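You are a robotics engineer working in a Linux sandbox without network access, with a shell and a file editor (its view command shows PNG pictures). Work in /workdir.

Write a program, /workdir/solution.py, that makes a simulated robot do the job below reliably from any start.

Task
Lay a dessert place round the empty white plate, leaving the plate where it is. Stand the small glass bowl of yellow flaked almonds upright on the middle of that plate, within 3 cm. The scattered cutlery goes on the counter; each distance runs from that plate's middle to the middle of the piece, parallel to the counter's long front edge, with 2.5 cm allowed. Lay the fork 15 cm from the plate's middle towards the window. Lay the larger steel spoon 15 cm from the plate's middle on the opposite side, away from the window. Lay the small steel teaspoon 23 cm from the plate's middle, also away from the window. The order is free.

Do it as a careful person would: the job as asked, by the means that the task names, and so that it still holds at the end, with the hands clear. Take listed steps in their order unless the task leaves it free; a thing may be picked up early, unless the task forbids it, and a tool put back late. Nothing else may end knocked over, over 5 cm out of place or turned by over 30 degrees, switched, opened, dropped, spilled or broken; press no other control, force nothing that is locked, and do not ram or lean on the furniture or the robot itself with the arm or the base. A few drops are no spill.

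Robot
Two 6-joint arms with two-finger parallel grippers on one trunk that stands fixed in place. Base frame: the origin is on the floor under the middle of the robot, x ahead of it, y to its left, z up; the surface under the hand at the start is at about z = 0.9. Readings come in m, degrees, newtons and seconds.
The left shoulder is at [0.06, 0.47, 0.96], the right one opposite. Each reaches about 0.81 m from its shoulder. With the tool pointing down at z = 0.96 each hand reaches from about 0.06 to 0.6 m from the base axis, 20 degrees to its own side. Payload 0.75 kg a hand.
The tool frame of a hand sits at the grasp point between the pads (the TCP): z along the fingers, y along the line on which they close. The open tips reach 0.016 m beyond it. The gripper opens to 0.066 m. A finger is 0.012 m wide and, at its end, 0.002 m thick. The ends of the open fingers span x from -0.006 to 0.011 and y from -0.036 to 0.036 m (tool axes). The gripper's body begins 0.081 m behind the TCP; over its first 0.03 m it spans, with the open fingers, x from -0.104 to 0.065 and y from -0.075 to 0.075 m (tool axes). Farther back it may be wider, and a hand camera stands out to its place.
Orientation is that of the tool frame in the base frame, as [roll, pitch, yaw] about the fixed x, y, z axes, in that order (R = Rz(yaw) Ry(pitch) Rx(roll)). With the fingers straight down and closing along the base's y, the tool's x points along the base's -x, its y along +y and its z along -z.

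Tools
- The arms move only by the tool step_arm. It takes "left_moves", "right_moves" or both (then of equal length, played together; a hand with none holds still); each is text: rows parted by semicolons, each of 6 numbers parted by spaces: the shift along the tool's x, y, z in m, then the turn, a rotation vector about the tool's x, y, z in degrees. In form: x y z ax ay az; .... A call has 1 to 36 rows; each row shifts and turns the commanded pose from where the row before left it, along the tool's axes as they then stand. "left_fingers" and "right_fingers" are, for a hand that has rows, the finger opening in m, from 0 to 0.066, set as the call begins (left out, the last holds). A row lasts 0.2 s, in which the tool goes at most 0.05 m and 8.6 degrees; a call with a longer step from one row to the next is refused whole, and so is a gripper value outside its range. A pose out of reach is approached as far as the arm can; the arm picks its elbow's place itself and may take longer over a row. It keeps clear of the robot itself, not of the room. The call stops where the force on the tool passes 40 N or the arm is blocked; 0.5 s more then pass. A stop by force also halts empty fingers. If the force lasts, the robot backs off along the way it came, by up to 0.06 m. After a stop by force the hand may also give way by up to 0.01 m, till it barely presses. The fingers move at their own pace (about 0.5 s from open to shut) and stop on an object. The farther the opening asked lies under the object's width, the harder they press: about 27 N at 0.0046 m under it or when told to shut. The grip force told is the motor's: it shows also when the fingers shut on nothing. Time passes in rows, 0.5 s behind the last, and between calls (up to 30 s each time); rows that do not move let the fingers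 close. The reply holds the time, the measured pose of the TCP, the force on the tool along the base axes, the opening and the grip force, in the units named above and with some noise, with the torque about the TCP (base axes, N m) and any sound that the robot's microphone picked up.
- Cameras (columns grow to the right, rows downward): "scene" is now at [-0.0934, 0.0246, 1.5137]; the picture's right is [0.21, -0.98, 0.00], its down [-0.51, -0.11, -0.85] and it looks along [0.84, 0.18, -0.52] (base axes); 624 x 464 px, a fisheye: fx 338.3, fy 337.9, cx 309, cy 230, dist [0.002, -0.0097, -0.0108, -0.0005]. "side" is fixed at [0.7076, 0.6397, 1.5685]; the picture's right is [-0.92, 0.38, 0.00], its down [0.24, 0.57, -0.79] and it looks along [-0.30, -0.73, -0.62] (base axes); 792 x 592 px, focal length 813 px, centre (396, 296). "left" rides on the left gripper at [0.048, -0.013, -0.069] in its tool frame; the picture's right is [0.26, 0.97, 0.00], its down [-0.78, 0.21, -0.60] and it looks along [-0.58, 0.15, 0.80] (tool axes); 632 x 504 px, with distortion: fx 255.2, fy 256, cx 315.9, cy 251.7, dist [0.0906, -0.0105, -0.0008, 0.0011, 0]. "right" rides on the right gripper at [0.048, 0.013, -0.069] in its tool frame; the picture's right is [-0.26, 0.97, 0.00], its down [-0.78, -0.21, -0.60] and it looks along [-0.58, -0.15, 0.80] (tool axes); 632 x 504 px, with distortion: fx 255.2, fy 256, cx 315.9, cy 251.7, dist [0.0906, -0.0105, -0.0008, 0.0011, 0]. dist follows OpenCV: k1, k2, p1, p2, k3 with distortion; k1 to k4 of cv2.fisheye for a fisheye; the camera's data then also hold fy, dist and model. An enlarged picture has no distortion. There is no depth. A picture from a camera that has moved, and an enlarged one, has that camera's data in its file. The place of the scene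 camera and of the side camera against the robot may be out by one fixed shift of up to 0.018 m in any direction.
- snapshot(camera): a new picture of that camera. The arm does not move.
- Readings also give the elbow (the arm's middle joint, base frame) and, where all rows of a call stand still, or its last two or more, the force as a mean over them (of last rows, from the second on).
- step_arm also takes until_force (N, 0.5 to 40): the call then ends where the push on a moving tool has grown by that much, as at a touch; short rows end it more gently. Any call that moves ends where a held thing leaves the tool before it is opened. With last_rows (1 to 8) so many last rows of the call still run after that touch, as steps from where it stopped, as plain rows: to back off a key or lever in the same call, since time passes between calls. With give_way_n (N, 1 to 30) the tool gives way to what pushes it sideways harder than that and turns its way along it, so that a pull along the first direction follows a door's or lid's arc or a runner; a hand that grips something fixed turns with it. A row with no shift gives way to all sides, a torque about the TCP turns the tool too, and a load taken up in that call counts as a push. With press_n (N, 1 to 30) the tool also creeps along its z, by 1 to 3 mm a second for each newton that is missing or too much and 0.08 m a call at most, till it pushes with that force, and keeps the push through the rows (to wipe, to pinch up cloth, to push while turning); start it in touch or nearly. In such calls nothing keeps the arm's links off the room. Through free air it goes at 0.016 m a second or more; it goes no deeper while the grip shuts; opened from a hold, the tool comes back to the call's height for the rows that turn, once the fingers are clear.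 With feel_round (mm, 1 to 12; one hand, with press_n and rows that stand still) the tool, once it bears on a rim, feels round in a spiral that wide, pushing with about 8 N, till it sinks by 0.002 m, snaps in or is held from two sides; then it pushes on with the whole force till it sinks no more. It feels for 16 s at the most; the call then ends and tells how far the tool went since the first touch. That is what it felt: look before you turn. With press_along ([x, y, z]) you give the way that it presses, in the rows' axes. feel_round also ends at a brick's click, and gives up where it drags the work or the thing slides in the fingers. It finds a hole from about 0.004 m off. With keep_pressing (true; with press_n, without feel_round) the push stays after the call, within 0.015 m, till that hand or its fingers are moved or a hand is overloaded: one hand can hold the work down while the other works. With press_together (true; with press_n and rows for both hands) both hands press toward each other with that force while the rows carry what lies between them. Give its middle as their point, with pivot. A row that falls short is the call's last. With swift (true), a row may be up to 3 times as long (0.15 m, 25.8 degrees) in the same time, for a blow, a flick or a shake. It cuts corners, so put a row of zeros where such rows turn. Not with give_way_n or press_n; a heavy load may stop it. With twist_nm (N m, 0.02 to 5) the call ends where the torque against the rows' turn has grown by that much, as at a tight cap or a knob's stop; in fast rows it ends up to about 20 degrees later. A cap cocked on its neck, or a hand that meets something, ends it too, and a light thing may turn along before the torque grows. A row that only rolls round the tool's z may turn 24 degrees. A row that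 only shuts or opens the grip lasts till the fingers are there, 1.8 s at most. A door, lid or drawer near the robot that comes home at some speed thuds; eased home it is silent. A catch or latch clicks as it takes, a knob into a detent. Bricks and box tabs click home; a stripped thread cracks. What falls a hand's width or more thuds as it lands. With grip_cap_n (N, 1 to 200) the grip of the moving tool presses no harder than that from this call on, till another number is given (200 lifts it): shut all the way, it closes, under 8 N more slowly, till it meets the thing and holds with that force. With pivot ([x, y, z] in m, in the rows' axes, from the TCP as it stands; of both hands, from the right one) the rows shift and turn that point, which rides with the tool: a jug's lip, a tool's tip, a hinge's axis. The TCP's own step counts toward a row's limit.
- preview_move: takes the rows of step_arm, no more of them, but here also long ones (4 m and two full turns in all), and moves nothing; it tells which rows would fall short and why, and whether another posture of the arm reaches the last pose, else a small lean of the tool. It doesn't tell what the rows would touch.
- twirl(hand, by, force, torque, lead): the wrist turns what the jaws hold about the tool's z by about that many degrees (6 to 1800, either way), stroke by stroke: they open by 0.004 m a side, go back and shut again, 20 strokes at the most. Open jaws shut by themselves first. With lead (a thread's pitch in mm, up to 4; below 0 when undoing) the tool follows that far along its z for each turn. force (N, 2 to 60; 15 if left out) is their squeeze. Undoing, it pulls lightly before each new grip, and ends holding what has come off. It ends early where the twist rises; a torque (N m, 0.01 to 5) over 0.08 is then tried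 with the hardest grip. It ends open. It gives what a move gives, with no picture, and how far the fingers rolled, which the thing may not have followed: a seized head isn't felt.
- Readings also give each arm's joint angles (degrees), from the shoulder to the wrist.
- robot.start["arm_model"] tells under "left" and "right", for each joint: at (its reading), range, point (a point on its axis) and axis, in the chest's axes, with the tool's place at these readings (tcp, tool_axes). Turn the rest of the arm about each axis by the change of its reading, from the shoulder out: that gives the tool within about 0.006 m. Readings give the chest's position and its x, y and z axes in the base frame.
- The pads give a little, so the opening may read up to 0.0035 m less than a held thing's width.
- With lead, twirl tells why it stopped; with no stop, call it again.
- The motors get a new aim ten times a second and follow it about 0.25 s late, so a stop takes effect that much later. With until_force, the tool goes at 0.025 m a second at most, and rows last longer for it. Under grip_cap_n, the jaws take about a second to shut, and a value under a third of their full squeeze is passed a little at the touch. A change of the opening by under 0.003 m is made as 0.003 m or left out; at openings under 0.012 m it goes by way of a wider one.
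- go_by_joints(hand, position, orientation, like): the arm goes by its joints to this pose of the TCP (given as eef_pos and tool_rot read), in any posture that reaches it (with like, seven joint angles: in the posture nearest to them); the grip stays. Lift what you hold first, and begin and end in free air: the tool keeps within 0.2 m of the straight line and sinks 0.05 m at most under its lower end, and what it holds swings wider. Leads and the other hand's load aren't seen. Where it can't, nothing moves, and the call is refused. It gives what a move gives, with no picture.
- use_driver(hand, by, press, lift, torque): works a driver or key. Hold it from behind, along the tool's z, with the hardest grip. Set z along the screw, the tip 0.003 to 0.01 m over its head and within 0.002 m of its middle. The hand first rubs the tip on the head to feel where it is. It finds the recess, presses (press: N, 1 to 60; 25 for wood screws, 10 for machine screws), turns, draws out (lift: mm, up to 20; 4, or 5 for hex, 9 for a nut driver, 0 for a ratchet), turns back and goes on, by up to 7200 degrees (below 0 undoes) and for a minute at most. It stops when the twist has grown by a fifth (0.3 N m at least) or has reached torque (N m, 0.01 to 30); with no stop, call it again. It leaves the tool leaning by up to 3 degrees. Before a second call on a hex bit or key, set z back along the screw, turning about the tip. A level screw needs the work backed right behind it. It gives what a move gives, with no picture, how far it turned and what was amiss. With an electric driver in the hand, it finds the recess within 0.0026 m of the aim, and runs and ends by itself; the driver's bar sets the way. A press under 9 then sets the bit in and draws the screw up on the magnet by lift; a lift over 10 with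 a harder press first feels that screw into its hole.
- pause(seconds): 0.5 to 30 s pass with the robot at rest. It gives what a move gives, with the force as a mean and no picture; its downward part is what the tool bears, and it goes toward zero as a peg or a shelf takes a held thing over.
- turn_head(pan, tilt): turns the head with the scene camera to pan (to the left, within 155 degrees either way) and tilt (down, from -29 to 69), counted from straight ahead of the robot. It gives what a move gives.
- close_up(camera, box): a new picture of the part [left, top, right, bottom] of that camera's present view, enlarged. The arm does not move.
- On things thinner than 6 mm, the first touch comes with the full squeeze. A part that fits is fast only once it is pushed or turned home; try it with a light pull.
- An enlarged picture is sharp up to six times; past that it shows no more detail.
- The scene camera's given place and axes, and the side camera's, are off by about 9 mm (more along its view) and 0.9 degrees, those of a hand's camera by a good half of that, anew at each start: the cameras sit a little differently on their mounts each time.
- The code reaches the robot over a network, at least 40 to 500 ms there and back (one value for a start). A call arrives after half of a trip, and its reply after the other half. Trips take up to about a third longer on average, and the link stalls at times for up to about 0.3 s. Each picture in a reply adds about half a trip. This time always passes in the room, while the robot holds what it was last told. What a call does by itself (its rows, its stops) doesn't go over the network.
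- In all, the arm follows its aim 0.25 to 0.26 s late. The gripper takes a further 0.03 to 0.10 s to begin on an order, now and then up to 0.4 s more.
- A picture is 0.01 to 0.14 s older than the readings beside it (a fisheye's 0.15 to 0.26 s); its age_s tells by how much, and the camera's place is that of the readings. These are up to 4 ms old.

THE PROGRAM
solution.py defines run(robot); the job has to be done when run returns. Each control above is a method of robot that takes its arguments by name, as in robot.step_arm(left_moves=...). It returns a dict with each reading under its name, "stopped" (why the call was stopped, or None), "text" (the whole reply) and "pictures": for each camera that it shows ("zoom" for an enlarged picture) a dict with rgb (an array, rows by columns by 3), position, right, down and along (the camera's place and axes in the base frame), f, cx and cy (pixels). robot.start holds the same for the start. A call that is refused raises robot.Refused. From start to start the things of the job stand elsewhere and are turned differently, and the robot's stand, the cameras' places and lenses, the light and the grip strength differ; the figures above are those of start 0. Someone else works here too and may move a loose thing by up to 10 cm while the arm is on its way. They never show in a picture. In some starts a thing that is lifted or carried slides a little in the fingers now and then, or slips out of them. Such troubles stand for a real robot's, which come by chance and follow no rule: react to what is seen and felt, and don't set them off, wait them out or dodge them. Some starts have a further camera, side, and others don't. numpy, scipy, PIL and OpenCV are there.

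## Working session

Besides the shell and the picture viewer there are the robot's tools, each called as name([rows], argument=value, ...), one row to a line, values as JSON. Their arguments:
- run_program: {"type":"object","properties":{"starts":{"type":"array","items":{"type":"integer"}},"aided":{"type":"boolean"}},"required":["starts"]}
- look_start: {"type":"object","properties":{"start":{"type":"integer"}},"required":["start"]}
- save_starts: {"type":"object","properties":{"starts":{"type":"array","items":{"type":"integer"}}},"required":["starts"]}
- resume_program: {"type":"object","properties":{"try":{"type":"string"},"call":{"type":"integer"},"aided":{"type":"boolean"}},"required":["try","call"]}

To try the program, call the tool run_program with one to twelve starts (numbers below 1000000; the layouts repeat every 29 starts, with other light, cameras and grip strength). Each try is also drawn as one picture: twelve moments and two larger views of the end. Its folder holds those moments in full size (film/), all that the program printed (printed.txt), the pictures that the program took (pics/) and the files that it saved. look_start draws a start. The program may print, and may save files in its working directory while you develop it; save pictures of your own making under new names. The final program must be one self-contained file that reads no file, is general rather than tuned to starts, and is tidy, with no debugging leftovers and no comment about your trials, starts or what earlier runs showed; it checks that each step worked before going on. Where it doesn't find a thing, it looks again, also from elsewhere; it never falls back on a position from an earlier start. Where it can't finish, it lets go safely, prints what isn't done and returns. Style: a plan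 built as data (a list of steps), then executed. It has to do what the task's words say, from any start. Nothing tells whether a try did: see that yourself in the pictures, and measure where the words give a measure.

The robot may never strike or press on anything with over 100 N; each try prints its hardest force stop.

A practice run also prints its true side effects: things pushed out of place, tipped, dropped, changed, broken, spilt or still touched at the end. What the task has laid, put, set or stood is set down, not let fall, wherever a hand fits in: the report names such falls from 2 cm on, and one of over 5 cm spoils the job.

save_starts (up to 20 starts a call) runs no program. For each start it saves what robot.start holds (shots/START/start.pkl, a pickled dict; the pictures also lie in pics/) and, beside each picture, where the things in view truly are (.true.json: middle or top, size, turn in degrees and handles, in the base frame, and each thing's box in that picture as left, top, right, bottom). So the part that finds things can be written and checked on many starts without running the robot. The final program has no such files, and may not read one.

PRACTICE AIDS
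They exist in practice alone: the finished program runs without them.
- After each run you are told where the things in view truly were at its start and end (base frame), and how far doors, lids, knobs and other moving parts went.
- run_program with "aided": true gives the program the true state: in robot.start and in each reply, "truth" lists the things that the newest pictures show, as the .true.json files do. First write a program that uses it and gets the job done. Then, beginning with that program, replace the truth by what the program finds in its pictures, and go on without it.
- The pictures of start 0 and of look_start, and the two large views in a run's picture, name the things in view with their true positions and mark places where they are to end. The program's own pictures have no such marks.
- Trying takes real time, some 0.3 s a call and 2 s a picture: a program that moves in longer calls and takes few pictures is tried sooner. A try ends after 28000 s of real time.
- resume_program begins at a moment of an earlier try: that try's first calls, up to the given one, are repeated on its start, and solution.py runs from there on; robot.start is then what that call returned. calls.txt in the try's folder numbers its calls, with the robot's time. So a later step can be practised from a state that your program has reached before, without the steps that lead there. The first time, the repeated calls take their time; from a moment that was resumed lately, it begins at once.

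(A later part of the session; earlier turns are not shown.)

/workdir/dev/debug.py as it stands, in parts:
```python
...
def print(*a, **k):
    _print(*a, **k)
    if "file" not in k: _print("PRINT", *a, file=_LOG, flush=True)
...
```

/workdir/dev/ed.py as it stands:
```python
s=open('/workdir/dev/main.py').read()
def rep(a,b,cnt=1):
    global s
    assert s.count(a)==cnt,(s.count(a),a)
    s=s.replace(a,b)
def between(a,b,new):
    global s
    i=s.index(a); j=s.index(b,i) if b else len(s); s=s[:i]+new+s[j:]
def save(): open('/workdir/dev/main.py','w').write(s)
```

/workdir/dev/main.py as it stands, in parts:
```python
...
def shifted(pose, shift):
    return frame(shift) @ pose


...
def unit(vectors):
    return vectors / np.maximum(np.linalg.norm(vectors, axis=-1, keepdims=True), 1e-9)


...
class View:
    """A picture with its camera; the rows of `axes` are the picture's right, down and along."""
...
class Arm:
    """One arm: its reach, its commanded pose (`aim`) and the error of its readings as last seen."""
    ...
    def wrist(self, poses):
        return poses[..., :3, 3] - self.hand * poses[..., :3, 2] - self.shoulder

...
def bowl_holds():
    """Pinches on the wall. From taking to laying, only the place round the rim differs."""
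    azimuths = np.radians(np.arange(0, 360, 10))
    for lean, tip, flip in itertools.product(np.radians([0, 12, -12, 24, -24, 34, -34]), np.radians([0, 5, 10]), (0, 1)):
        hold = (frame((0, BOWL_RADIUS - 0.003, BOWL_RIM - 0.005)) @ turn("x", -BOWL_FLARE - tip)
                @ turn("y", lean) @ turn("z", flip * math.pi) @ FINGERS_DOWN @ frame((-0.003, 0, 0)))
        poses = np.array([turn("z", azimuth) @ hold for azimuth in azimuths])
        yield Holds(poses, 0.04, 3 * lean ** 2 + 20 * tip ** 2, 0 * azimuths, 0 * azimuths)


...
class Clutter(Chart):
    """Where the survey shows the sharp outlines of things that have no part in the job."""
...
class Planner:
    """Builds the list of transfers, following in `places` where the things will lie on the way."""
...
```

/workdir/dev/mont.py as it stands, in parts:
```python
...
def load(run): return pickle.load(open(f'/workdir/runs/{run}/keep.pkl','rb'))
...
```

View /workdir/runs/027_start90/film.png

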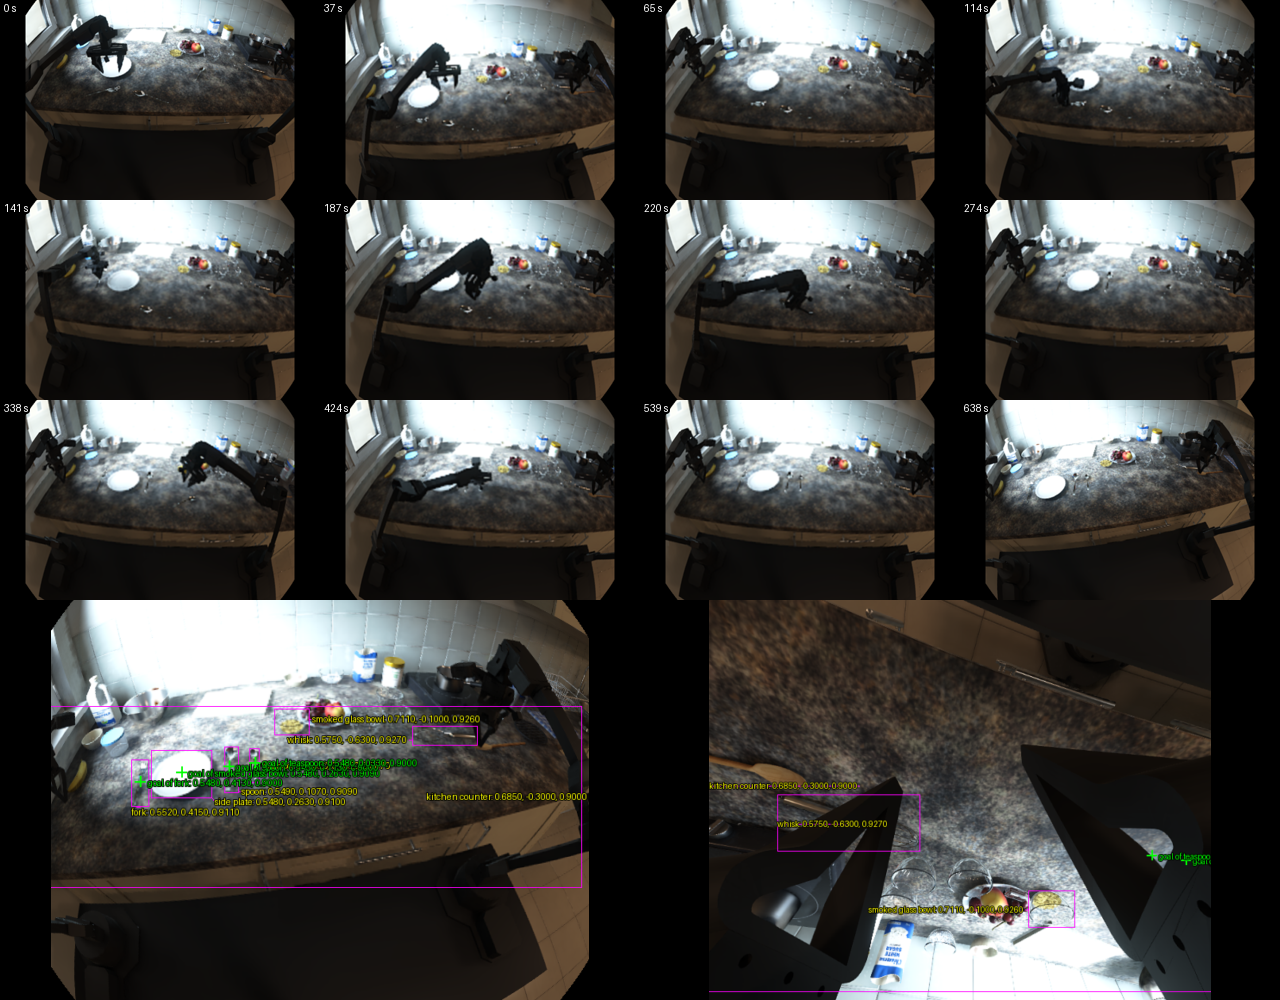

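```bash
cd /workdir; grep -n "" runs/027_start90/log.txt | sed -n 255,283p | cut -c1-260; cat > dev/t60.py <<'E'
import sys,glob,pickle,numpy as np,main as M
class R: pass
rows=[]
for d in sorted(glob.glob('../runs/0[12]*_start*')):
    n=int(d.split('/')[-1][:3])
    if n<15: continue
    try: K=pickle.load(open(d+'/keep.pkl','rb'))
    except Exception as e: continue
    r=R(); r.start=K[0][1]
    arms={s:M.Arm(r,s) for s in ('left','right')}
    best=(0,); mins=1; stops=0
    for k in K:
        if k[0]!='cmd': continue
        a=arms[k[1]]; slack=a.upper+a.fore-np.linalg.norm(a.wrist(k[5])); F=np.linalg.norm(k[9])
        mins=min(mins,slack)
        if 'passed its limit' in k[11]: stops+=1
        rows.append((n,int(d.split('start')[1]),slack,F,k[1]=='left','passed its limit' in k[11]))
        if F>best[0]: best=(F,slack,k[1],k[2],k[5][:3,3].round(3))
    s=int(d.split('start')[1])
    print(d[8:],'L%d'%(s%29),'minslack %.0f'%(1000*mins),'stops',stops,'Fmax %.0f slack %.0f'%(best[0],1000*best[1]),*best[2:])
print(a.upper,a.fore,a.hand,a.shoulder)
np.save('t60.npy',np.array(rows))
E
cd dev; python t60.py | awk '$8>=27 || $6>0 || NF<8'
```

```text
255:t430 l n3 release<let_go<transfer<execute aim [534.8  27.4 912.2] lag [-0.5 -6.4 12.8] rotlag [-1.  -0.9 -0.6] true [539.2  31.3 920.5] rot [ -8.8 -37.7   3.5] w33.5 g0 F[-6.9  7.   4.1] 
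256:t432 l n4 nudge<rise<let_go<transfer aim [534.8  27.4 957.2] lag [ -0.6  -1.8 -23.1] rotlag [ 1.5  1.6 -0.2] true [539.1  35.9 929.6] rot [ -8.8 -38.2   3.9] w34.4 g0 F[ 17.9 -22.6  -1.8] 
257:t434 l n3 nudge<rise<let_go<transfer aim [534.8  27.4 993.1] lag [ -0.2  -0.8 -26.1] rotlag [ 1.7  1.9 -0.1] true [539.5  36.9 962.5] rot [-10.7 -40.3   4.5] w34.4 g0 F[ 11.4 -12.7  -2.4] 
258:t436 l n7 nudge<rise<park<photograph aim [ 534.8   27.4 1066.1] lag [  2.2  -1.  -28.7] rotlag [1.9 2.  0.2] true [ 537.    26.4 1037.4] rot [-15.4 -47.3   3.1] w34.4 g0 F[-0.2 -1.4 -7.5] 
259:t441 l n18 follow<go<park<photograph aim [ 277.8  441.  1188.7] lag [ 3.7  1.9 -6.7] rotlag [-0.8  1.   0. ] true [ 281.5  442.9 1182. ] rot [ -3.4  -0.7 -34.1] w66.0 g0 F[ 2.7 -1.9 -8.5] 
260:t458 l n2 follow<go<park<find_places aim [ 276.3  438.1 1166.7] lag [ 2.6  2.8 -2. ] rotlag [-0.8  0.9  0.1] true [ 278.9  440.9 1164.7] rot [ -0.   -0.1 -35. ] w66.0 g0 F[10.4  0.5 11.8] 
261:SURVEY {'plate': [550.0, 266.0, 900.0, 0], 'bowl': [688.0, -107.0, 900.0, 0], 'fork': [553.0, 416.0, 900.0, 0], 'spoon': [550.0, 112.0, 901.0, -3, 17], 'teaspoon': [552.0, 34.0, 900.0, 1]}
262:PRINT bowl: right hand, to x 0.375, y 0.140
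263:t463 r n17 follow<go<close_in<take aim [ 563.2 -173.6 1068.8] lag [-2.3 -1.7 -5.3] rotlag [-1.1  0.6  0. ] true [ 560.9 -175.3 1063.5] rot [  2.7 -45.1  84.5] w66.0 g0 F[-16.6  -9.1  -5.3] 
264:   LOOK #33 close_in<take<transfer<execute n60 shift [-4.8  5.3 -1.7] turn [-5.7 -4.7  5.3] true [ 556.1 -170.  1061.8]  0.3s
265:t466 r n5 follow<go<close_in<take aim [ 598.5 -147.6 1030.1] lag [-2.5 -2.2 -6.3] rotlag [-1.6  0.2  0.3] true [ 591.2 -144.5 1022.1] rot [  1.8 -46.1  84.3] w66.0 g0 F[-19.1 -10.5  -3.1] 
266:   LOOK #34 close_in<take<transfer<execute n43 shift [-5.4  5.8 -1.7] turn [-5.7 -4.8  5.2] true [ 590.6 -144.  1022.1]  0.3s
267:   NEAR bowl (array([-1.8,  0.3,  0. ]), 0.0, 'rock', 0)
268:t468 r n3 follow<go<close_in<take aim [ 613.6 -130.2 1004.9] lag [-2.4 -3.1 -6.4] rotlag [-1.4  0.1  0. ] true [ 605.8 -127.5  996.8] rot [  2.3 -46.3  83.4] w66.0 g0 F[-20.1 -10.9  -2. ] 
269:   LOOK #35 close_in<take<transfer<execute n36 shift [-5.4  6.2 -2.1] turn [-5.7 -4.9  5.3] true [ 605.8 -127.1  996.4]  0.3s
270:   NEAR bowl (array([3.2, 1.3, 0. ]), 0.0, 'rock', 0)
271:t471 r n3 follow<go<close_in<take aim [ 628.  -116.2  986.8] lag [-1.1 -2.7 -6.1] rotlag [-1.2  0.1 -0.3] true [ 621.5 -112.7  978.6] rot [  2.3 -46.1  83.4] w40.0 g0 F[-24.4 -13.3  -5.6] 
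272:   LOOK #36 close_in<take<transfer<execute n30 shift [-5.3  6.3 -2. ] turn [-5.7 -5.   5.1] true [ 621.6 -112.6  978.7]  0.2s
273:   NEAR bowl (array([0.2, 0.3, 0. ]), 0.0, 'rock', 0)
274:t474 r n4 follow<go<take<transfer aim [ 638.8 -103.9  967. ] lag [-0.4 -4.1 -6.4] rotlag [-1.1 -0.2 -0.2] true [ 633.1 -101.7  958.6] rot [  2.3 -46.2  83.9] w40.0 g0 F[-26.3 -14.5  -4. ] 
275:t475 r n2 follow<go<settle<take aim [644.4 -95.7 956.9] lag [-0.8 -3.7 -6.4] rotlag [-1.2  0.2 -0.1] true [638.3 -93.1 948.5] rot [  2.5 -45.7  83.9] w40.0 g0 F[-27.3 -15.1  -4.5] 
276:t479 r n6 grip<take<transfer<execute aim [644.4 -95.7 956.9] lag [ -1.   -3.5 -10.1] rotlag [-1.6  0.7 -0.2] true [638.1 -92.9 944.8] rot [  2.5 -45.   83.8] w3.1 g11 F[-21.5 -11.3  -0.2] 
277:   TAKEN bowl error [1.3 2.3 2.7] dz -3.7 rot [-0.6  0.6  0.3] w3.1
278:t480 r n3 nudge<rise<transfer<execute aim [644.4 -95.7 988.9] lag [ -1.   -1.4 -39.9] rotlag [-2.5  2.9 -0. ] true [638.1 -90.8 947. ] rot [  3.  -45.3  83.8] w3.1 g11 F[25.1 13.7 -0.9] 
279:t482 r n3 nudge<rise<transfer<execute aim [ 644.4  -95.7 1018.7] lag [  0.9  -0.7 -44.1] rotlag [-2.9  3.3 -0.2] true [640.  -90.1 972.6] rot [  2.7 -47.4  83.7] w3.1 g11 F[22.7 11.6 -2.2] 
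280:t483 r n1 nudge<rise<transfer<execute aim [ 644.4  -95.7 1022.9] lag [  1.7  -0.6 -41.9] rotlag [-2.7  2.9 -0.3] true [640.8 -90.  979. ] rot [  2.6 -48.3  83.6] w3.1 g12 F[28.  14.3 -0.7] 
281:t485 r n2 follow<carry<transfer<execute aim [643.9 -95.7 981.3] lag [0. 0. 0.] rotlag [0. 0. 0.] true [638.6 -89.4 979.3] rot [  2.6 -48.2  83.5] w3.1 g12 F[-18.5  -9.3  -5.2] stopped in row 2 (right hand): the force on the tool passed its limit at 40 N (t
282:t486 r n2 follow<carry<put_back<transfer aim [643.4 -99.2 972.8] lag [-0.2  0.3  4.8] rotlag [ 0.5 -0.5  0.1] true [637.9 -92.6 975.6] rot [  2.2 -45.8  83.5] w3.1 g11 F[-30.5 -15.8  -7.3] 
283:t487 r n1 nudge<sink_to_touch<put_back<transfer aim [643.4 -99.2 969.8] lag [0.3 0.4 8. ] rotlag [ 0.6 -0.6 -0. ] true [638.4 -92.5 975.8] rot [  2.1 -46.   83.4] w3.1 g11 F[0.6 1.1 3.8] 
015_start29 L0 minslack 18 stops 0 Fmax 32 slack 35 right follow<carry<transfer<execute [ 0.651 -0.263  0.978]
015_start3 L3 minslack 6 stops 0 Fmax 39 slack 22 right follow<carry<transfer<execute [ 0.627 -0.102  0.985]
015_start30 L1 minslack 7 stops 0 Fmax 34 slack 45 right follow<carry<transfer<execute [ 0.623 -0.18   0.972]
015_start31 L2 minslack 29 stops 0 Fmax 34 slack 44 right follow<carry<transfer<execute [ 0.684 -0.248  0.99 ]
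015_start33 L4 minslack 20 stops 0 Fmax 32 slack 35 right follow<carry<transfer<execute [ 0.622 -0.258  0.978]
015_start41 L12 minslack 8 stops 0 Fmax 36 slack 38 right follow<carry<transfer<execute [ 0.624 -0.141  0.981]
015_start43 L14 minslack 25 stops 0 Fmax 31 slack 25 left follow<go<close_in<take [0.25  0.034 1.104]
015_start48 L19 minslack 12 stops 0 Fmax 35 slack 12 left follow<go<close_in<take [0.344 0.014 1.085]
016_start34 L5 minslack 15 stops 0 Fmax 35 slack 15 left follow<go<close_in<take [ 0.254 -0.022  1.107]
016_start35 L6 minslack 8 stops 0 Fmax 35 slack 37 left follow<carry<transfer<execute [ 0.335 -0.139  0.979]
016_start36 L7 minslack 15 stops 0 Fmax 36 slack 26 right follow<carry<transfer<execute [0.5   0.038 0.981]
016_start37 L8 minslack 9 stops 0 Fmax 34 slack 9 left follow<go<close_in<take [ 2.980e-01 -1.000e-03  1.104e+00]
016_start38 L9 minslack 23 stops 0 Fmax 31 slack 56 left follow<carry<transfer<execute [0.422 0.01  0.982]
016_start39 L10 minslack 39 stops 0 Fmax 28 slack 44 left follow<carry<transfer<execute [0.518 0.208 0.942]
016_start42 L13 minslack 5 stops 0 Fmax 32 slack 42 right follow<carry<transfer<execute [ 0.652 -0.297  0.978]
016_start44 L15 minslack 47 stops 0 Fmax 31 slack 55 left follow<carry<transfer<execute [ 0.441 -0.06   0.984]
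016_start46 L17 minslack 29 stops 0 Fmax 29 slack 42 left follow<carry<transfer<execute [0.544 0.048 0.982]
016_start47 L18 minslack 18 stops 0 Fmax 33 slack 18 right follow<carry<transfer<execute [0.498 0.052 0.978]
017_start32 L3 minslack 8 stops 0 Fmax 36 slack 32 right follow<carry<transfer<execute [ 0.63  -0.088  0.982]
017_start36 L7 minslack 17 stops 0 Fmax 35 slack 27 right follow<carry<transfer<execute [0.496 0.041 0.981]
017_start40 L11 minslack 17 stops 0 Fmax 31 slack 40 right follow<carry<transfer<execute [ 0.636 -0.207  0.985]
018_start45 L16 minslack 8 stops 0 Fmax 30 slack 40 left follow<go<close_in<take [0.386 0.051 0.985]
018_start49 L20 minslack 38 stops 0 Fmax 28 slack 53 right follow<carry<transfer<execute [ 0.546 -0.066  0.984]
018_start50 L21 minslack 25 stops 0 Fmax 34 slack 27 right follow<carry<transfer<execute [0.501 0.05  0.985]
018_start51 L22 minslack 43 stops 0 Fmax 33 slack 46 right follow<carry<transfer<execute [ 0.615 -0.178  0.987]
018_start52 L23 minslack 25 stops 0 Fmax 33 slack 38 right follow<carry<transfer<execute [ 0.64  -0.252  0.976]
018_start53 L24 minslack 35 stops 0 Fmax 31 slack 42 right follow<carry<transfer<execute [ 0.559 -0.112  0.982]
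018_start54 L25 minslack 25 stops 0 Fmax 33 slack 30 right follow<carry<transfer<execute [ 0.577 -0.155  0.948]
018_start55 L26 minslack 36 stops 0 Fmax 30 slack 36 left follow<carry<transfer<execute [0.542 0.076 0.949]
018_start56 L27 minslack 24 stops 0 Fmax 30 slack 30 left follow<carry<transfer<execute [0.535 0.119 0.971]
018_start57 L28 minslack 7 stops 0 Fmax 36 slack 36 right nudge<sink_to_touch<put<transfer [ 0.551 -0.051  0.939]
019_start58 L0 minslack 8 stops 0 Fmax 30 slack 46 right follow<carry<transfer<execute [ 0.651 -0.248  0.975]
019_start59 L1 minslack 9 stops 0 Fmax 34 slack 9 left follow<go<close_in<take [0.434 0.125 1.106]
019_start60 L2 minslack 7 stops 0 Fmax 28 slack 28 right follow<go<find_places<find_counter [ 0.483 -0.194  1.067]
019_start61 L3 minslack 7 stops 0 Fmax 37 slack 32 right follow<carry<transfer<execute [ 0.636 -0.097  0.987]
019_start62 L4 minslack 25 stops 0 Fmax 28 slack 46 right follow<carry<transfer<execute [ 0.625 -0.263  0.977]
019_start63 L5 minslack 14 stops 0 Fmax 35 slack 14 left follow<go<close_in<take [ 0.251 -0.025  1.109]
019_start64 L6 minslack 35 stops 0 Fmax 30 slack 52 right follow<carry<transfer<execute [ 0.633 -0.312  0.977]
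019_start65 L7 minslack 16 stops 0 Fmax 35 slack 16 left follow<go<close_in<take [ 0.268 -0.02   1.079]
019_start66 L8 minslack 19 stops 0 Fmax 33 slack 43 right follow<carry<transfer<execute [ 0.653 -0.242  0.981]
019_start67 L9 minslack 24 stops 0 Fmax 31 slack 37 right follow<carry<transfer<execute [ 0.55  -0.087  0.952]
020_start60 L2 minslack 31 stops 0 Fmax 33 slack 39 right follow<go<settle<put [ 0.583 -0.095  0.929]
020_start68 L10 minslack 32 stops 0 Fmax 32 slack 33 right follow<carry<transfer<execute [0.477 0.044 0.981]
020_start69 L11 minslack 8 stops 0 Fmax 33 slack 39 right follow<carry<transfer<execute [ 0.665 -0.25   0.984]
020_start70 L12 minslack 8 stops 0 Fmax 37 slack 32 right follow<carry<transfer<execute [ 0.645 -0.131  0.979]
020_start71 L13 minslack 25 stops 0 Fmax 30 slack 29 right follow<carry<transfer<execute [0.46  0.087 0.98 ]
020_start72 L14 minslack 22 stops 0 Fmax 37 slack 39 right nudge<rise<transfer<execute [ 0.71  -0.261  0.945]
020_start73 L15 minslack 35 stops 0 Fmax 31 slack 54 left follow<carry<transfer<execute [ 0.448 -0.057  0.982]
020_start74 L16 minslack 8 stops 0 Fmax 31 slack 8 left follow<go<close_in<take [0.405 0.084 1.108]
020_start75 L17 minslack 34 stops 0 Fmax 28 slack 53 right follow<carry<transfer<execute [ 0.63  -0.311  0.973]
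020_start77 L19 minslack 36 stops 0 Fmax 33 slack 36 right follow<carry<transfer<execute [0.323 0.134 0.97 ]
021_start70 L12 minslack 6 stops 0 Fmax 37 slack 34 right follow<carry<transfer<execute [ 0.644 -0.131  0.98 ]
021_start72 L14 minslack 21 stops 0 Fmax 33 slack 48 right follow<carry<transfer<execute [ 0.64  -0.315  0.977]
022_start76 L18 minslack 17 stops 0 Fmax 30 slack 21 right follow<carry<transfer<execute [0.505 0.033 0.98 ]
022_start78 L20 minslack 36 stops 0 Fmax 30 slack 57 right follow<carry<transfer<execute [ 0.646 -0.25   0.982]
022_start79 L21 minslack 25 stops 0 Fmax 34 slack 27 right follow<carry<transfer<execute [0.488 0.065 0.987]
022_start80 L22 minslack 42 stops 0 Fmax 31 slack 47 right follow<carry<transfer<execute [ 0.635 -0.211  0.984]
022_start81 L23 minslack 24 stops 0 Fmax 32 slack 40 right follow<carry<transfer<execute [ 0.639 -0.254  0.982]
022_start82 L24 minslack 28 stops 0 Fmax 33 slack 38 left nudge<rise<transfer<execute [0.601 0.089 0.949]
022_start83 L25 minslack 23 stops 0 Fmax 32 slack 47 right nudge<rise<let_go<transfer [ 0.55  -0.069  0.93 ]
022_start84 L26 minslack 8 stops 0 Fmax 34 slack 24 right follow<go<close_in<take [ 0.553 -0.306  0.958]
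022_start85 L27 minslack 15 stops 0 Fmax 31 slack 22 right follow<carry<transfer<execute [0.485 0.062 0.985]
022_start86 L28 minslack 8 stops 0 Fmax 35 slack 34 right nudge<sink_to_touch<put<transfer [ 0.552 -0.052  0.946]
024_start87 L0 minslack 27 stops 0 Fmax 31 slack 39 right follow<carry<transfer<execute [ 0.666 -0.258  0.975]
024_start88 L1 minslack 8 stops 0 Fmax 36 slack 30 left follow<go<close_in<take [0.423 0.096 0.988]
024_start89 L2 minslack 33 stops 0 Fmax 35 slack 36 right follow<carry<transfer<execute [ 0.698 -0.242  0.99 ]
024_start90 L3 minslack 8 stops 0 Fmax 39 slack 23 right follow<carry<transfer<execute [ 0.643 -0.096  0.985]
024_start91 L4 minslack 23 stops 0 Fmax 31 slack 40 right follow<carry<transfer<execute [ 0.653 -0.293  0.978]
024_start92 L5 minslack 13 stops 0 Fmax 35 slack 13 left follow<go<close_in<take [ 0.254 -0.023  1.107]
024_start93 L6 minslack 31 stops 0 Fmax 30 slack 31 right follow<go<close_in<take [ 0.59  -0.357  1.099]
024_start94 L7 minslack 15 stops 0 Fmax 36 slack 27 right follow<carry<transfer<execute [0.496 0.042 0.972]
024_start95 L8 minslack 8 stops 0 Fmax 33 slack 30 left follow<go<close_in<take [ 0.32  -0.007  1.022]
024_start96 L9 minslack 17 stops 0 Fmax 35 slack 43 right follow<go<settle<put [ 0.55  -0.087  0.95 ]
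025_start78 L20 minslack 37 stops 0 Fmax 30 slack 54 right follow<f<carry<transfer [ 0.658 -0.265  0.985]
025_start80 L22 minslack 26 stops 0 Fmax 32 slack 43 right follow<f<carry<transfer [ 0.518 -0.089  0.984]
025_start83 L25 minslack 23 stops 0 Fmax 32 slack 47 right nudge<rise<let_go<transfer [ 0.552 -0.072  0.932]
025_start92 L5 minslack 8 stops 0 Fmax 35 slack 13 left follow<go<close_in<take [ 0.255 -0.023  1.106]
025_start95 L8 minslack 10 stops 0 Fmax 33 slack 10 left follow<go<close_in<take [0.308 0.003 1.101]
025_start96 L9 minslack 22 stops 0 Fmax 34 slack 42 left nudge<rise<transfer<execute [ 0.422 -0.044  0.952]
026_start76 L18 minslack 8 stops 0 Fmax 31 slack 19 right follow<carry<transfer<execute [0.507 0.037 0.98 ]
026_start82 L24 minslack 7 stops 0 Fmax 34 slack 11 right follow<go<find_places<find_counter [ 0.484 -0.19   1.069]
026_start89 L2 minslack 9 stops 0 Fmax 32 slack 41 right follow<go<settle<put [ 0.58  -0.093  0.93 ]
026_start90 L3 minslack 7 stops 0 Fmax 39 slack 22 right follow<carry<transfer<execute [ 0.644 -0.094  0.985]
027_start87 L0 minslack 8 stops 0 Fmax 29 slack 9 right follow<go<find_places<find_counter [ 0.485 -0.191  1.064]
027_start88 L1 minslack 8 stops 0 Fmax 36 slack 30 left follow<go<close_in<take [0.423 0.097 0.989]
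027_start89 L2 minslack 8 stops 0 Fmax 33 slack 47 right follow<carry<transfer<execute [ 0.697 -0.244  0.991]
027_start90 L3 minslack 8 stops 2 Fmax 37 slack 15 right nudge<sink_to_touch<put_back<transfer [ 0.656 -0.093  0.945]
027_start91 L4 minslack 8 stops 0 Fmax 31 slack 22 right follow<carry<transfer<execute [ 0.562 -0.005  0.942]
0.30589779338857614 0.3000378142834666 0.19971559778845518 [ 0.06   -0.4699  0.96  ]
```

```bash
cd /workdir/dev; cat > t61.py <<'E'
import sys,glob,pickle,numpy as np,main as M,math
np.set_printoptions(precision=1,suppress=True,linewidth=200)
class R: pass
for d in sys.argv[1:]:
    K=pickle.load(open('../runs/'+d+'/keep.pkl','rb'))
    r=R(); r.start=K[0][1]
    arms={s:M.Arm(r,s) for s in ('left','right')}
    print(d); on=0; last=None; buf=[]
    sl=lambda a,p:1000*(a.upper+a.fore-np.linalg.norm(a.wrist(p)))
    for k in K:
        if k[0]=='near': last=k[2]
        if k[0]=='look': true=k[6]; tside=k[2]; tsl=sl(arms[tside],true)-sl(arms[tside],prev[5])
        if k[0]!='cmd': continue
        prev=k
        a=arms[k[1]]
        line='%-36s slack read %.0f aim %.0f true~%.0f F %.0f %s joints %s'%(k[2],sl(a,k[5]),sl(a,k[4]),sl(a,k[5])+(tsl if last else 0),np.linalg.norm(k[9]),np.array(k[9]),np.array(k[6]))
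        buf.append(line)
        if k[2].startswith('grip') and last=='bowl' and k[1]=='right':
            print(*buf[-3:-1],sep='\n'); on=10
        if on: print(line); on-=1
    print()
E
python t61.py 027_start90 024_start90 019_start61 020_start70 020_start72
```

```text
027_start90
follow<go<take<transfer              slack read 32 aim 30 true~34 F 30 [-26.3 -14.5  -4. ] joints [ 27.7  45.4   0.   48.7  20.6  47.1 -61.2]
follow<go<settle<take                slack read 25 aim 23 true~27 F 32 [-27.3 -15.1  -4.5] joints [ 28.2  48.8   0.   44.2  19.9  48.5 -59.9]
grip<take<transfer<execute           slack read 24 aim 23 true~26 F 24 [-21.5 -11.3  -0.2] joints [ 28.3  49.4   0.   43.3  19.4  49.2 -59.3]
nudge<rise<transfer<execute          slack read 23 aim 23 true~25 F 29 [25.1 13.7 -0.9] joints [ 28.3  49.4   0.   43.1  20.1  49.3 -59.6]
nudge<rise<transfer<execute          slack read 21 aim 21 true~23 F 26 [22.7 11.6 -2.2] joints [ 28.3  48.2   0.   41.3  19.6  50.3 -58.9]
nudge<rise<transfer<execute          slack read 21 aim 21 true~23 F 31 [28.  14.3 -0.7] joints [ 28.3  47.8   0.   41.3  19.6  49.9 -58.9]
follow<carry<transfer<execute        slack read 22 aim 22 true~24 F 21 [-18.5  -9.3  -5.2] joints [ 28.4  47.3   0.   42.1  19.7  49.6 -58.9]
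follow<carry<put_back<transfer       slack read 19 aim 18 true~21 F 35 [-30.5 -15.8  -7.3] joints [ 28.4  48.3   0.   39.8  18.   52.7 -57.2]
nudge<sink_to_touch<put_back<transfer slack read 19 aim 19 true~21 F 4 [0.6 1.1 3.8] joints [ 28.4  48.4   0.   39.8  18.   52.5 -57.2]
nudge<sink_to_touch<put_back<transfer slack read 20 aim 20 true~22 F 11 [8.7 5.1 5.5] joints [ 28.4  48.4   0.   40.7  18.1  51.6 -57.4]
nudge<sink_to_touch<put_back<transfer slack read 20 aim 21 true~22 F 9 [6.6 3.4 4.9] joints [ 28.4  48.4   0.   40.9  18.2  51.3 -57.5]
nudge<sink_to_touch<put_back<transfer slack read 22 aim 22 true~24 F 11 [9.  4.3 3.6] joints [ 28.4  48.5   0.   41.9  18.4  50.6 -57.8]
follow<go<take<transfer              slack read 20 aim 20 true~21 F 32 [-28.4 -15.2  -4. ] joints [ 27.7  49.6   0.   40.8  19.5  50.4 -59.5]
follow<go<settle<take                slack read 14 aim 14 true~15 F 35 [-30.2 -17.3  -3.9] joints [ 28.   53.4   0.   35.8  18.9  51.6 -58.7]
grip<take<transfer<execute           slack read 13 aim 14 true~14 F 3 [-1.6 -0.4  2.3] joints [ 28.2  54.    0.   34.9  18.9  52.4 -58.4]
nudge<rise<transfer<execute          slack read 14 aim 14 true~15 F 11 [-9.4 -4.7 -2.5] joints [ 28.1  53.9   0.   35.4  18.9  51.8 -58.4]
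follow<carry<put_back<transfer       slack read 10 aim 9 true~11 F 29 [-25.  -12.9  -6.9] joints [ 28.1  53.8   0.   32.3  18.3  55.2 -57. ]
follow<carry<put_back<transfer       slack read 10 aim 10 true~11 F 26 [23.1 12.1  1.7] joints [ 28.1  53.8   0.   31.9  18.2  54.8 -57.1]
nudge<sink_to_touch<put_back<transfer slack read 11 aim 10 true~12 F 30 [25.8 14.   3.3] joints [ 28.1  53.8   0.   32.8  18.4  54.  -57.3]
nudge<sink_to_touch<put_back<transfer slack read 11 aim 11 true~12 F 29 [26.  13.7  2.4] joints [ 28.1  53.8   0.   33.4  18.5  53.4 -57.6]
nudge<sink_to_touch<put_back<transfer slack read 12 aim 12 true~13 F 8 [ 5.3  4.7 -3.2] joints [ 28.1  53.8   0.   34.1  18.6  52.9 -57.8]
nudge<sink_to_touch<put_back<transfer slack read 12 aim 13 true~13 F 28 [24.1 12.9  3.1] joints [ 28.1  53.8   0.   34.2  18.7  52.6 -58. ]
nudge<sink_to_touch<put_back<transfer slack read 14 aim 14 true~15 F 34 [30.  16.6  1.5] joints [ 28.1  53.8   0.   35.6  19.1  51.4 -58.6]
nudge<sink_to_touch<put_back<transfer slack read 15 aim 15 true~16 F 37 [32.4 18.1  3.5] joints [ 28.1  53.5   0.   36.5  19.3  50.7 -59. ]

024_start90
follow<go<take<transfer              slack read 32 aim 30 true~34 F 30 [-26.3 -13.9  -4.4] joints [ 27.9  45.5   0.   48.2  19.9  47.8 -60.6]
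follow<go<settle<take                slack read 25 aim 25 true~28 F 32 [-27.6 -15.4  -2.9] joints [ 28.2  48.6   0.   44.3  19.3  48.4 -59.8]
grip<take<transfer<execute           slack read 25 aim 25 true~28 F 12 [10.   5.5  4.1] joints [ 28.3  49.    0.   44.4  19.6  48.  -59.7]
nudge<rise<transfer<execute          slack read 24 aim 24 true~27 F 38 [33.5 16.9 -1. ] joints [ 28.3  49.    0.   43.8  19.3  48.5 -59.4]
nudge<rise<transfer<execute          slack read 22 aim 22 true~25 F 11 [  0.9  -0.2 -11.1] joints [ 28.3  48.    0.   42.3  19.7  49.5 -59.4]
nudge<rise<transfer<execute          slack read 22 aim 22 true~25 F 25 [21.6 12.1 -2. ] joints [ 28.3  47.2   0.   42.1  19.7  49.5 -59.4]
follow<carry<transfer<execute        slack read 23 aim 23 true~26 F 39 [34.9 17.6  1.3] joints [ 28.5  46.6   0.   43.   19.7  48.9 -59.4]
follow<carry<transfer<execute        slack read 27 aim 28 true~30 F 38 [32.9 18.3  1. ] joints [ 29.7  45.3   0.   45.6  19.3  47.8 -58.9]
follow<carry<transfer<execute        slack read 35 aim 35 true~38 F 36 [31.2 17.5  0. ] joints [ 31.4  42.9   0.   50.2  18.4  45.2 -57.7]
follow<carry<transfer<execute        slack read 41 aim 41 true~44 F 34 [28.1 18.6 -0.4] joints [ 33.5  41.    0.   53.8  18.2  43.4 -57.1]
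follow<carry<transfer<execute        slack read 48 aim 49 true~51 F 32 [26.8 18.   0.5] joints [ 36.3  39.    0.   57.   15.6  42.  -53.9]
follow<carry<transfer<execute        slack read 57 aim 57 true~60 F 31 [24.4 18.4 -0.2] joints [ 39.3  36.8   0.   61.1  14.9  39.6 -51.9]

019_start61
follow<go<take<transfer              slack read 38 aim 37 true~37 F 28 [-24.5 -14.2  -1.7] joints [ 28.5  43.4   0.   52.2  18.9  44.8 -59.4]
follow<go<settle<take                slack read 34 aim 31 true~32 F 30 [-25.6 -15.1  -3. ] joints [ 28.8  45.9   0.   49.5  18.6  44.8 -58.9]
grip<take<transfer<execute           slack read 31 aim 31 true~30 F 21 [-18.2  -9.8  -0.2] joints [ 28.9  46.6   0.   48.3  17.8  45.7 -58. ]
nudge<rise<transfer<execute          slack read 33 aim 31 true~32 F 37 [32.4 17.1 -0.4] joints [ 28.9  46.3   0.   49.2  18.7  45.1 -58.8]
nudge<rise<transfer<execute          slack read 31 aim 29 true~29 F 11 [ -0.2  -0.2 -11.2] joints [ 28.9  44.5   0.   48.   18.3  46.1 -58.2]
nudge<rise<transfer<execute          slack read 30 aim 28 true~29 F 11 [  1.1   1.5 -11.2] joints [ 28.9  44.3   0.   47.9  18.4  46.  -58.1]
follow<carry<transfer<execute        slack read 32 aim 31 true~30 F 37 [33.7 15.9 -0.2] joints [ 29.2  43.6   0.   48.2  18.4  45.7 -57.9]
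follow<carry<transfer<execute        slack read 38 aim 38 true~37 F 35 [30.8 16.5 -0.1] joints [ 30.4  42.    0.   52.   17.2  43.9 -56.9]
follow<carry<transfer<execute        slack read 48 aim 48 true~46 F 32 [28.5 15.6  0.4] joints [ 32.4  39.1   0.   57.   16.2  41.4 -55.1]
follow<carry<transfer<execute        slack read 57 aim 58 true~56 F 30 [25.6 16.3 -0.7] joints [ 34.6  36.7   0.   61.2  14.5  39.  -52.3]
follow<carry<transfer<execute        slack read 70 aim 71 true~69 F 29 [23.6 16.4 -1.4] joints [ 37.6  33.6   0.   66.9  12.1  36.  -48.7]
follow<carry<transfer<execute        slack read 82 aim 81 true~80 F 27 [20.2 18.  -1.1] joints [ 41.3  30.8   0.   71.4   7.7  34.2 -42.7]

020_start70
follow<go<take<transfer              slack read 41 aim 39 true~46 F 27 [-24.2 -12.7  -1.5] joints [ 26.8  42.2   0.   53.8  12.4  47.6 -53. ]
follow<go<settle<take                slack read 35 aim 33 true~39 F 32 [-28.6 -14.6  -4.6] joints [ 26.9  45.    0.   50.3  12.5  47.7 -53.3]
grip<take<transfer<execute           slack read 33 aim 33 true~38 F 27 [-24.6 -12.1  -0.1] joints [ 27.1  45.6   0.   49.5  12.4  48.3 -53. ]
nudge<rise<transfer<execute          slack read 33 aim 33 true~38 F 17 [15.6  6.6 -0.1] joints [ 27.1  45.6   0.   49.3  12.4  48.3 -52.9]
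nudge<rise<transfer<execute          slack read 32 aim 31 true~36 F 12 [ -3.1  -1.2 -11.1] joints [ 27.1  43.8   0.   48.4  12.7  48.9 -53.2]
follow<carry<transfer<execute        slack read 32 aim 34 true~37 F 37 [33.6 15.5  2.8] joints [ 27.3  43.    0.   48.8  12.7  48.7 -53.1]
follow<carry<transfer<execute        slack read 46 aim 45 true~51 F 34 [29.9 15.7  0.9] joints [ 28.9  39.6   0.   56.1  12.1  44.9 -51.9]
follow<carry<transfer<execute        slack read 55 aim 54 true~59 F 32 [27.7 16.   0.6] joints [ 30.8  37.    0.   60.2  10.   43.5 -49.2]
follow<carry<transfer<execute        slack read 69 aim 68 true~74 F 29 [24.6 15.4 -0.1] joints [ 33.3  33.4   0.   66.4   7.9  40.5 -46.1]
follow<carry<transfer<execute        slack read 83 aim 84 true~88 F 26 [21.3 15.   0.6] joints [ 36.5  30.3   0.   72.    5.7  38.3 -41.7]
follow<carry<transfer<execute        slack read 101 aim 101 true~106 F 24 [19.5 14.8 -0.4] joints [ 39.8  26.1   0.   78.4   2.4  36.1 -37. ]
follow<carry<transfer<execute        slack read 114 aim 113 true~118 F 24 [17.3 16.7 -0.5] joints [ 43.8  23.8   0.   82.5  -2.5  34.3 -29.7]

020_start72
follow<go<settle<take                slack read 51 aim 48 true~52 F 23 [-21.6  -6.2  -1.9] joints [ 14.5  37.6   0.   58.6   0.6  64.3 -87.5]
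follow<go<settle<take                slack read 49 aim 46 true~49 F 28 [-26.3  -7.3  -3.4] joints [ 14.5  38.    0.   57.5   0.5  64.3 -87.5]
grip<take<transfer<execute           slack read 48 aim 46 true~49 F 4 [2.6 0.2 2.9] joints [ 14.5  38.5   0.   57.1   0.8  64.1 -87.9]
nudge<rise<transfer<execute          slack read 48 aim 46 true~48 F 11 [ -0.8   0.3 -11.4] joints [ 14.5  38.2   0.   57.1   0.9  64.3 -87.9]
nudge<rise<transfer<execute          slack read 46 aim 46 true~46 F 3 [2.1 1.3 1.7] joints [ 14.5  35.5   0.   56.    1.   64.9 -87.9]
release<let_go<transfer<execute      slack read 46 aim 46 true~46 F 3 [2.9 0.3 1.3] joints [ 14.5  35.5   0.   56.    1.   64.9 -87.9]
nudge<rise<let_go<transfer           slack read 43 aim 43 true~44 F 11 [ -1.7  -0.2 -10.8] joints [ 14.5  34.    0.   54.8   0.9  65.6 -87.9]
nudge<rise<let_go<transfer           slack read 42 aim 40 true~43 F 8 [ 6.2  2.3 -4.7] joints [ 14.4  32.3   0.   54.2   0.8  65.8 -87.9]
follow<go<park<photograph            slack read 134 aim 133 true~134 F 11 [9.  1.5 5.5] joints [  1.3 -22.5   0.   88.8  -1.5 112.1 -24.7]
follow<go<close_in<take              slack read 158 aim 158 true~159 F 4 [-3.4 -1.4  1.2] joints [ 11.4  -6.4   0.   96.  -11.5  76.6  42.5]
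follow<go<close_in<take              slack read 185 aim 187 true~181 F 8 [2.1 1.7 7.5] joints [  8.7  -1.8   0.  103.3 -10.2  65.   39.3]
follow<go<close_in<take              slack read 199 aim 200 true~195 F 8 [2.3 1.9 7.7] joints [  7.2   1.2   0.  106.9  -9.9  58.5  39.3]
follow<go<take<transfer              slack read 43 aim 43 true~43 F 30 [-28.7  -8.7  -4.1] joints [ 14.8  42.1   0.   54.9  14.4  42.4 -61.6]
follow<go<settle<take                slack read 39 aim 39 true~39 F 30 [-28.8  -8.5  -3.8] joints [ 15.1  44.6   0.   52.4  13.5  42.6 -61. ]
grip<take<transfer<execute           slack read 38 aim 39 true~38 F 24 [-22.9  -6.7  -0.9] joints [ 15.2  45.    0.   52.2  13.5  42.7 -60.6]
nudge<rise<transfer<execute          slack read 39 aim 40 true~39 F 37 [35.7  8.4 -0.3] joints [ 15.2  44.9   0.   52.4  13.5  42.1 -60.5]
nudge<rise<transfer<execute          slack read 39 aim 38 true~39 F 11 [ -2.    0.8 -11. ] joints [ 15.3  42.5   0.   52.7  14.   42.3 -60.9]
nudge<rise<transfer<execute          slack read 38 aim 38 true~38 F 20 [19.1  5.  -4.1] joints [ 15.3  42.1   0.   52.2  14.2  42.5 -60.9]
follow<carry<transfer<execute        slack read 38 aim 39 true~38 F 35 [34.4  7.9  0.4] joints [ 15.3  41.8   0.   52.3  14.   42.3 -60.9]
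follow<carry<transfer<execute        slack read 45 aim 46 true~45 F 35 [33.4  9.2  1.2] joints [ 16.2  40.1   0.   55.6  13.9  41.  -60.3]
follow<carry<transfer<execute        slack read 51 aim 52 true~51 F 33 [32.1  8.7  0.3] joints [ 17.4  38.3   0.   58.6  13.6  40.1 -60.2]
follow<carry<transfer<execute        slack read 61 aim 61 true~61 F 31 [30.   9.4 -0.4] joints [ 19.   35.9   0.   63.1  12.9  37.5 -59.4]
follow<carry<transfer<execute        slack read 70 aim 71 true~70 F 30 [28.  10.6 -0.5] joints [ 20.7  33.7   0.   66.9  12.6  36.4 -58.5]
follow<carry<transfer<execute        slack read 81 aim 84 true~81 F 30 [27.4 11.2 -0.9] joints [ 23.3  31.1   0.   71.2  10.7  34.5 -56. ]
```

```bash
cd /workdir/dev; python - <<'E'
import numpy as np,pickle
K=pickle.load(open('../runs/027_start90/keep.pkl','rb'))
m=K[0][1]['arm_model']['right']
for k,v in m.items(): print(k,np.round(v,3).tolist() if not isinstance(v,(str,dict)) else v)
A=np.load('t60.npy')
for lo,hi in ((0,12),(12,18),(18,24),(24,30),(30,36),(36,42),(42,50),(50,60),(60,80),(80,120)):
    s=A[(A[:,2]*1000>=lo)&(A[:,2]*1000<hi)]
    print(lo,hi,len(s),np.percentile(s[:,3],[50,90,99,100]).round(1))
E
```

```text
at [-31.72, 2.97, 0.0, 80.92, -0.02, 98.3, -31.75]
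range [[-175.0, 175.0], [-104.0, 70.0], [0.0, 0.0], [2.0, 178.0], [-175.0, 175.0], [-105.0, 126.0], [-175.0, 175.0]]
point [[0.06, -0.47, -0.048], [0.06, -0.47, 0.0], [0.06, -0.47, 0.0], [0.124, -0.509, 0.296], [0.293, -0.614, 0.318], [0.378, -0.666, 0.328], [0.374, -0.664, 0.224]]
axis [[0.0, 0.0, 1.0], [0.526, 0.851, 0.0], [0.0, 0.0, 0.0], [0.526, 0.851, 0.0], [0.846, -0.523, 0.106], [0.526, 0.851, -0.0], [-0.033, 0.02, -0.999]]Traceback (most recent call last):
  File "<stdin>", line 4, in <module>
    return _wrapfunc(a, 'round', decimals=decimals, out=out)
    return _wrapit(obj, method, *args, **kwds)
    result = getattr(arr, method)(*args, **kwds)
numpy._core._exceptions._UFuncOutputCastingError: Cannot cast ufunc 'multiply' output from dtype('float64') to dtype('bool') with casting rule 'same_kind'
```

```bash
cd /workdir/dev; cat surv.py; cat > t62.py <<'E'
import sys,glob,pickle,numpy as np,math,cv2,importlib,time
M=importlib.import_module(sys.argv[1])
np.set_printoptions(precision=1,suppress=True,linewidth=200)
class R: pass
def bend(a,poses):
    wrist=a.wrist(poses); d=np.linalg.norm(wrist,axis=-1); side=M.unit(np.cross(M.UP,wrist))
    droop=np.arccos(np.clip((a.fore**2+d**2-a.upper**2)/(2*a.fore*d),-1,1))
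    fa=np.cos(droop)[...,None]*M.unit(wrist)+np.sin(droop)[...,None]*np.cross(side,M.unit(wrist))
    return np.degrees(np.arccos(np.sum(fa*poses[...,:3,2],-1)))
def slack(a,p): return 1000*(a.upper+a.fore-np.linalg.norm(a.wrist(p),axis=-1))
want=[int(x) for x in sys.argv[2:]]
for s in range(68,97):
    if want and s%29 not in want: continue
    d=sorted(glob.glob('../runs/02[024]_start%d'%s))[-1]
    K=pickle.load(open(d+'/keep.pkl','rb'))
    r=R(); r.start=K[0][1]
    arms=[M.Arm(r,x) for x in ('left','right')]
    k=next(k for k in K if k[0]=='survey'); v=dict(k[1]); v['rgb']=cv2.imdecode(v['rgb'],1); v=M.View(**v)
    t=time.time()
    plan=M.Planner(arms,k[3],k[2],M.Clutter(v,k[3],k[2]),[]).plan()
    out=[]
    for st in plan:
        a=st.arm; g,e=st.source@st.grasp,st.goal@st.release
        way=np.array(a.way(M.shifted(g,0.03*M.UP),M.shifted(e,0.03*M.UP),0.012))
        out.append('%s/%s tilt%.0f sl%.0f,%.0f bend%.0f c%.1f'%(st.thing[:3],a.side[0],math.degrees(math.acos(-g[2,2])),slack(a,g),slack(a,e),bend(a,way).min(),st.cost))
    print('L%d'%(s%29),'%.0fs'%(time.time()-t),' | '.join(out),flush=True)
E
cp main.py main_027.py; python - <<'E'
from ed import *
rep("np.radians([0, 12, -12, 24, -24, 34, -34]), np.radians([0, 5, 10]), (0, 1)):","leans, np.radians([0, 5, 10]), (0, 1)):")
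rep("""    azimuths = np.radians(np.arange(0, 360, 10))
""","""    azimuths = np.radians(np.arange(0, 360, 10))
    leans = np.radians([0, 12, -12, 24, -24, 34, -34, 42, -42, 49, -49])
""")
save()
E
diff main_027.py main.py; (python t62.py main_027 > t62a.txt &) ; python t62.py main > t62b.txt; sleep 5; cat t62a.txt; echo; diff t62a.txt t62b.txt | grep '^>' | sed 's/^> //' > t62c.txt; python - <<'E'
import re
a=open('t62a.txt').read().splitlines(); b=open('t62b.txt').read().splitlines()
for x,y in zip(a,b):
    if re.sub(r' \d+s','',x)!=re.sub(r' \d+s','',y): print(y)
E
```

```text
import sys,pickle,glob; sys.path.insert(0,'/workdir/dev')
from main import *
def surveys(pat,first=True):
    for d in sorted(glob.glob(f'/workdir/runs/{pat}/keep.pkl')):
        for k in pickle.load(open(d,'rb')):
            if k[0]=='survey':
                v=dict(k[1]); v['rgb']=cv2.imdecode(v['rgb'],1); yield d.split('/')[-2],View(**v),k[2],k[3]
                if first: break
838c838,839
<     for lean, tip, flip in itertools.product(np.radians([0, 12, -12, 24, -24, 34, -34]), np.radians([0, 5, 10]), (0, 1)):
---
>     leans = np.radians([0, 12, -12, 24, -24, 34, -34, 42, -42, 49, -49])
>     for lean, tip, flip in itertools.product(leans, np.radians([0, 5, 10]), (0, 1)):
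L10 9s for/l tilt0 sl195,59 bend70 c0.0 | tea/r tilt10 sl92,66 bend75 c0.2 | bow/r tilt35 sl60,34 bend51 c2.6 | spo/r tilt31 sl297,102 bend33 c7.8
L11 0s bow/r tilt31 sl44,65 bend58 c0.9 | for/l tilt18 sl259,57 bend54 c0.3 | spo/r tilt0 sl84,54 bend81 c0.0 | tea/r tilt0 sl252,87 bend67 c0.1
L12 10s bow/r tilt39 sl42,158 bend34 c1.5 | bow/l tilt16 sl55,64 bend76 c0.1 | for/l tilt0 sl215,111 bend69 c0.0 | spo/l tilt10 sl48,50 bend71 c1.3 | tea/r tilt0 sl142,75 bend74 c0.4 | tea/l tilt36 sl49,43 bend48 c1.2
Traceback (most recent call last):
  File "/workdir/dev/t62.py", line 25, in <module>
    out.append('%s/%s tilt%.0f sl%.0f,%.0f bend%.0f c%.1f'%(st.thing[:3],a.side[0],math.degrees(math.acos(-g[2,2])),slack(a,g),slack(a,e),bend(a,way).min(),st.cost))
                                                                                                ~~~~~~~~~^^^^^^^^^
ValueError: math domain error
Traceback (most recent call last):
  File "/workdir/dev/t62.py", line 25, in <module>
    out.append('%s/%s tilt%.0f sl%.0f,%.0f bend%.0f c%.1f'%(st.thing[:3],a.side[0],math.degrees(math.acos(-g[2,2])),slack(a,g),slack(a,e),bend(a,way).min(),st.cost))
                                                                                                ~~~~~~~~~^^^^^^^^^
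ValueError: math domain error
```

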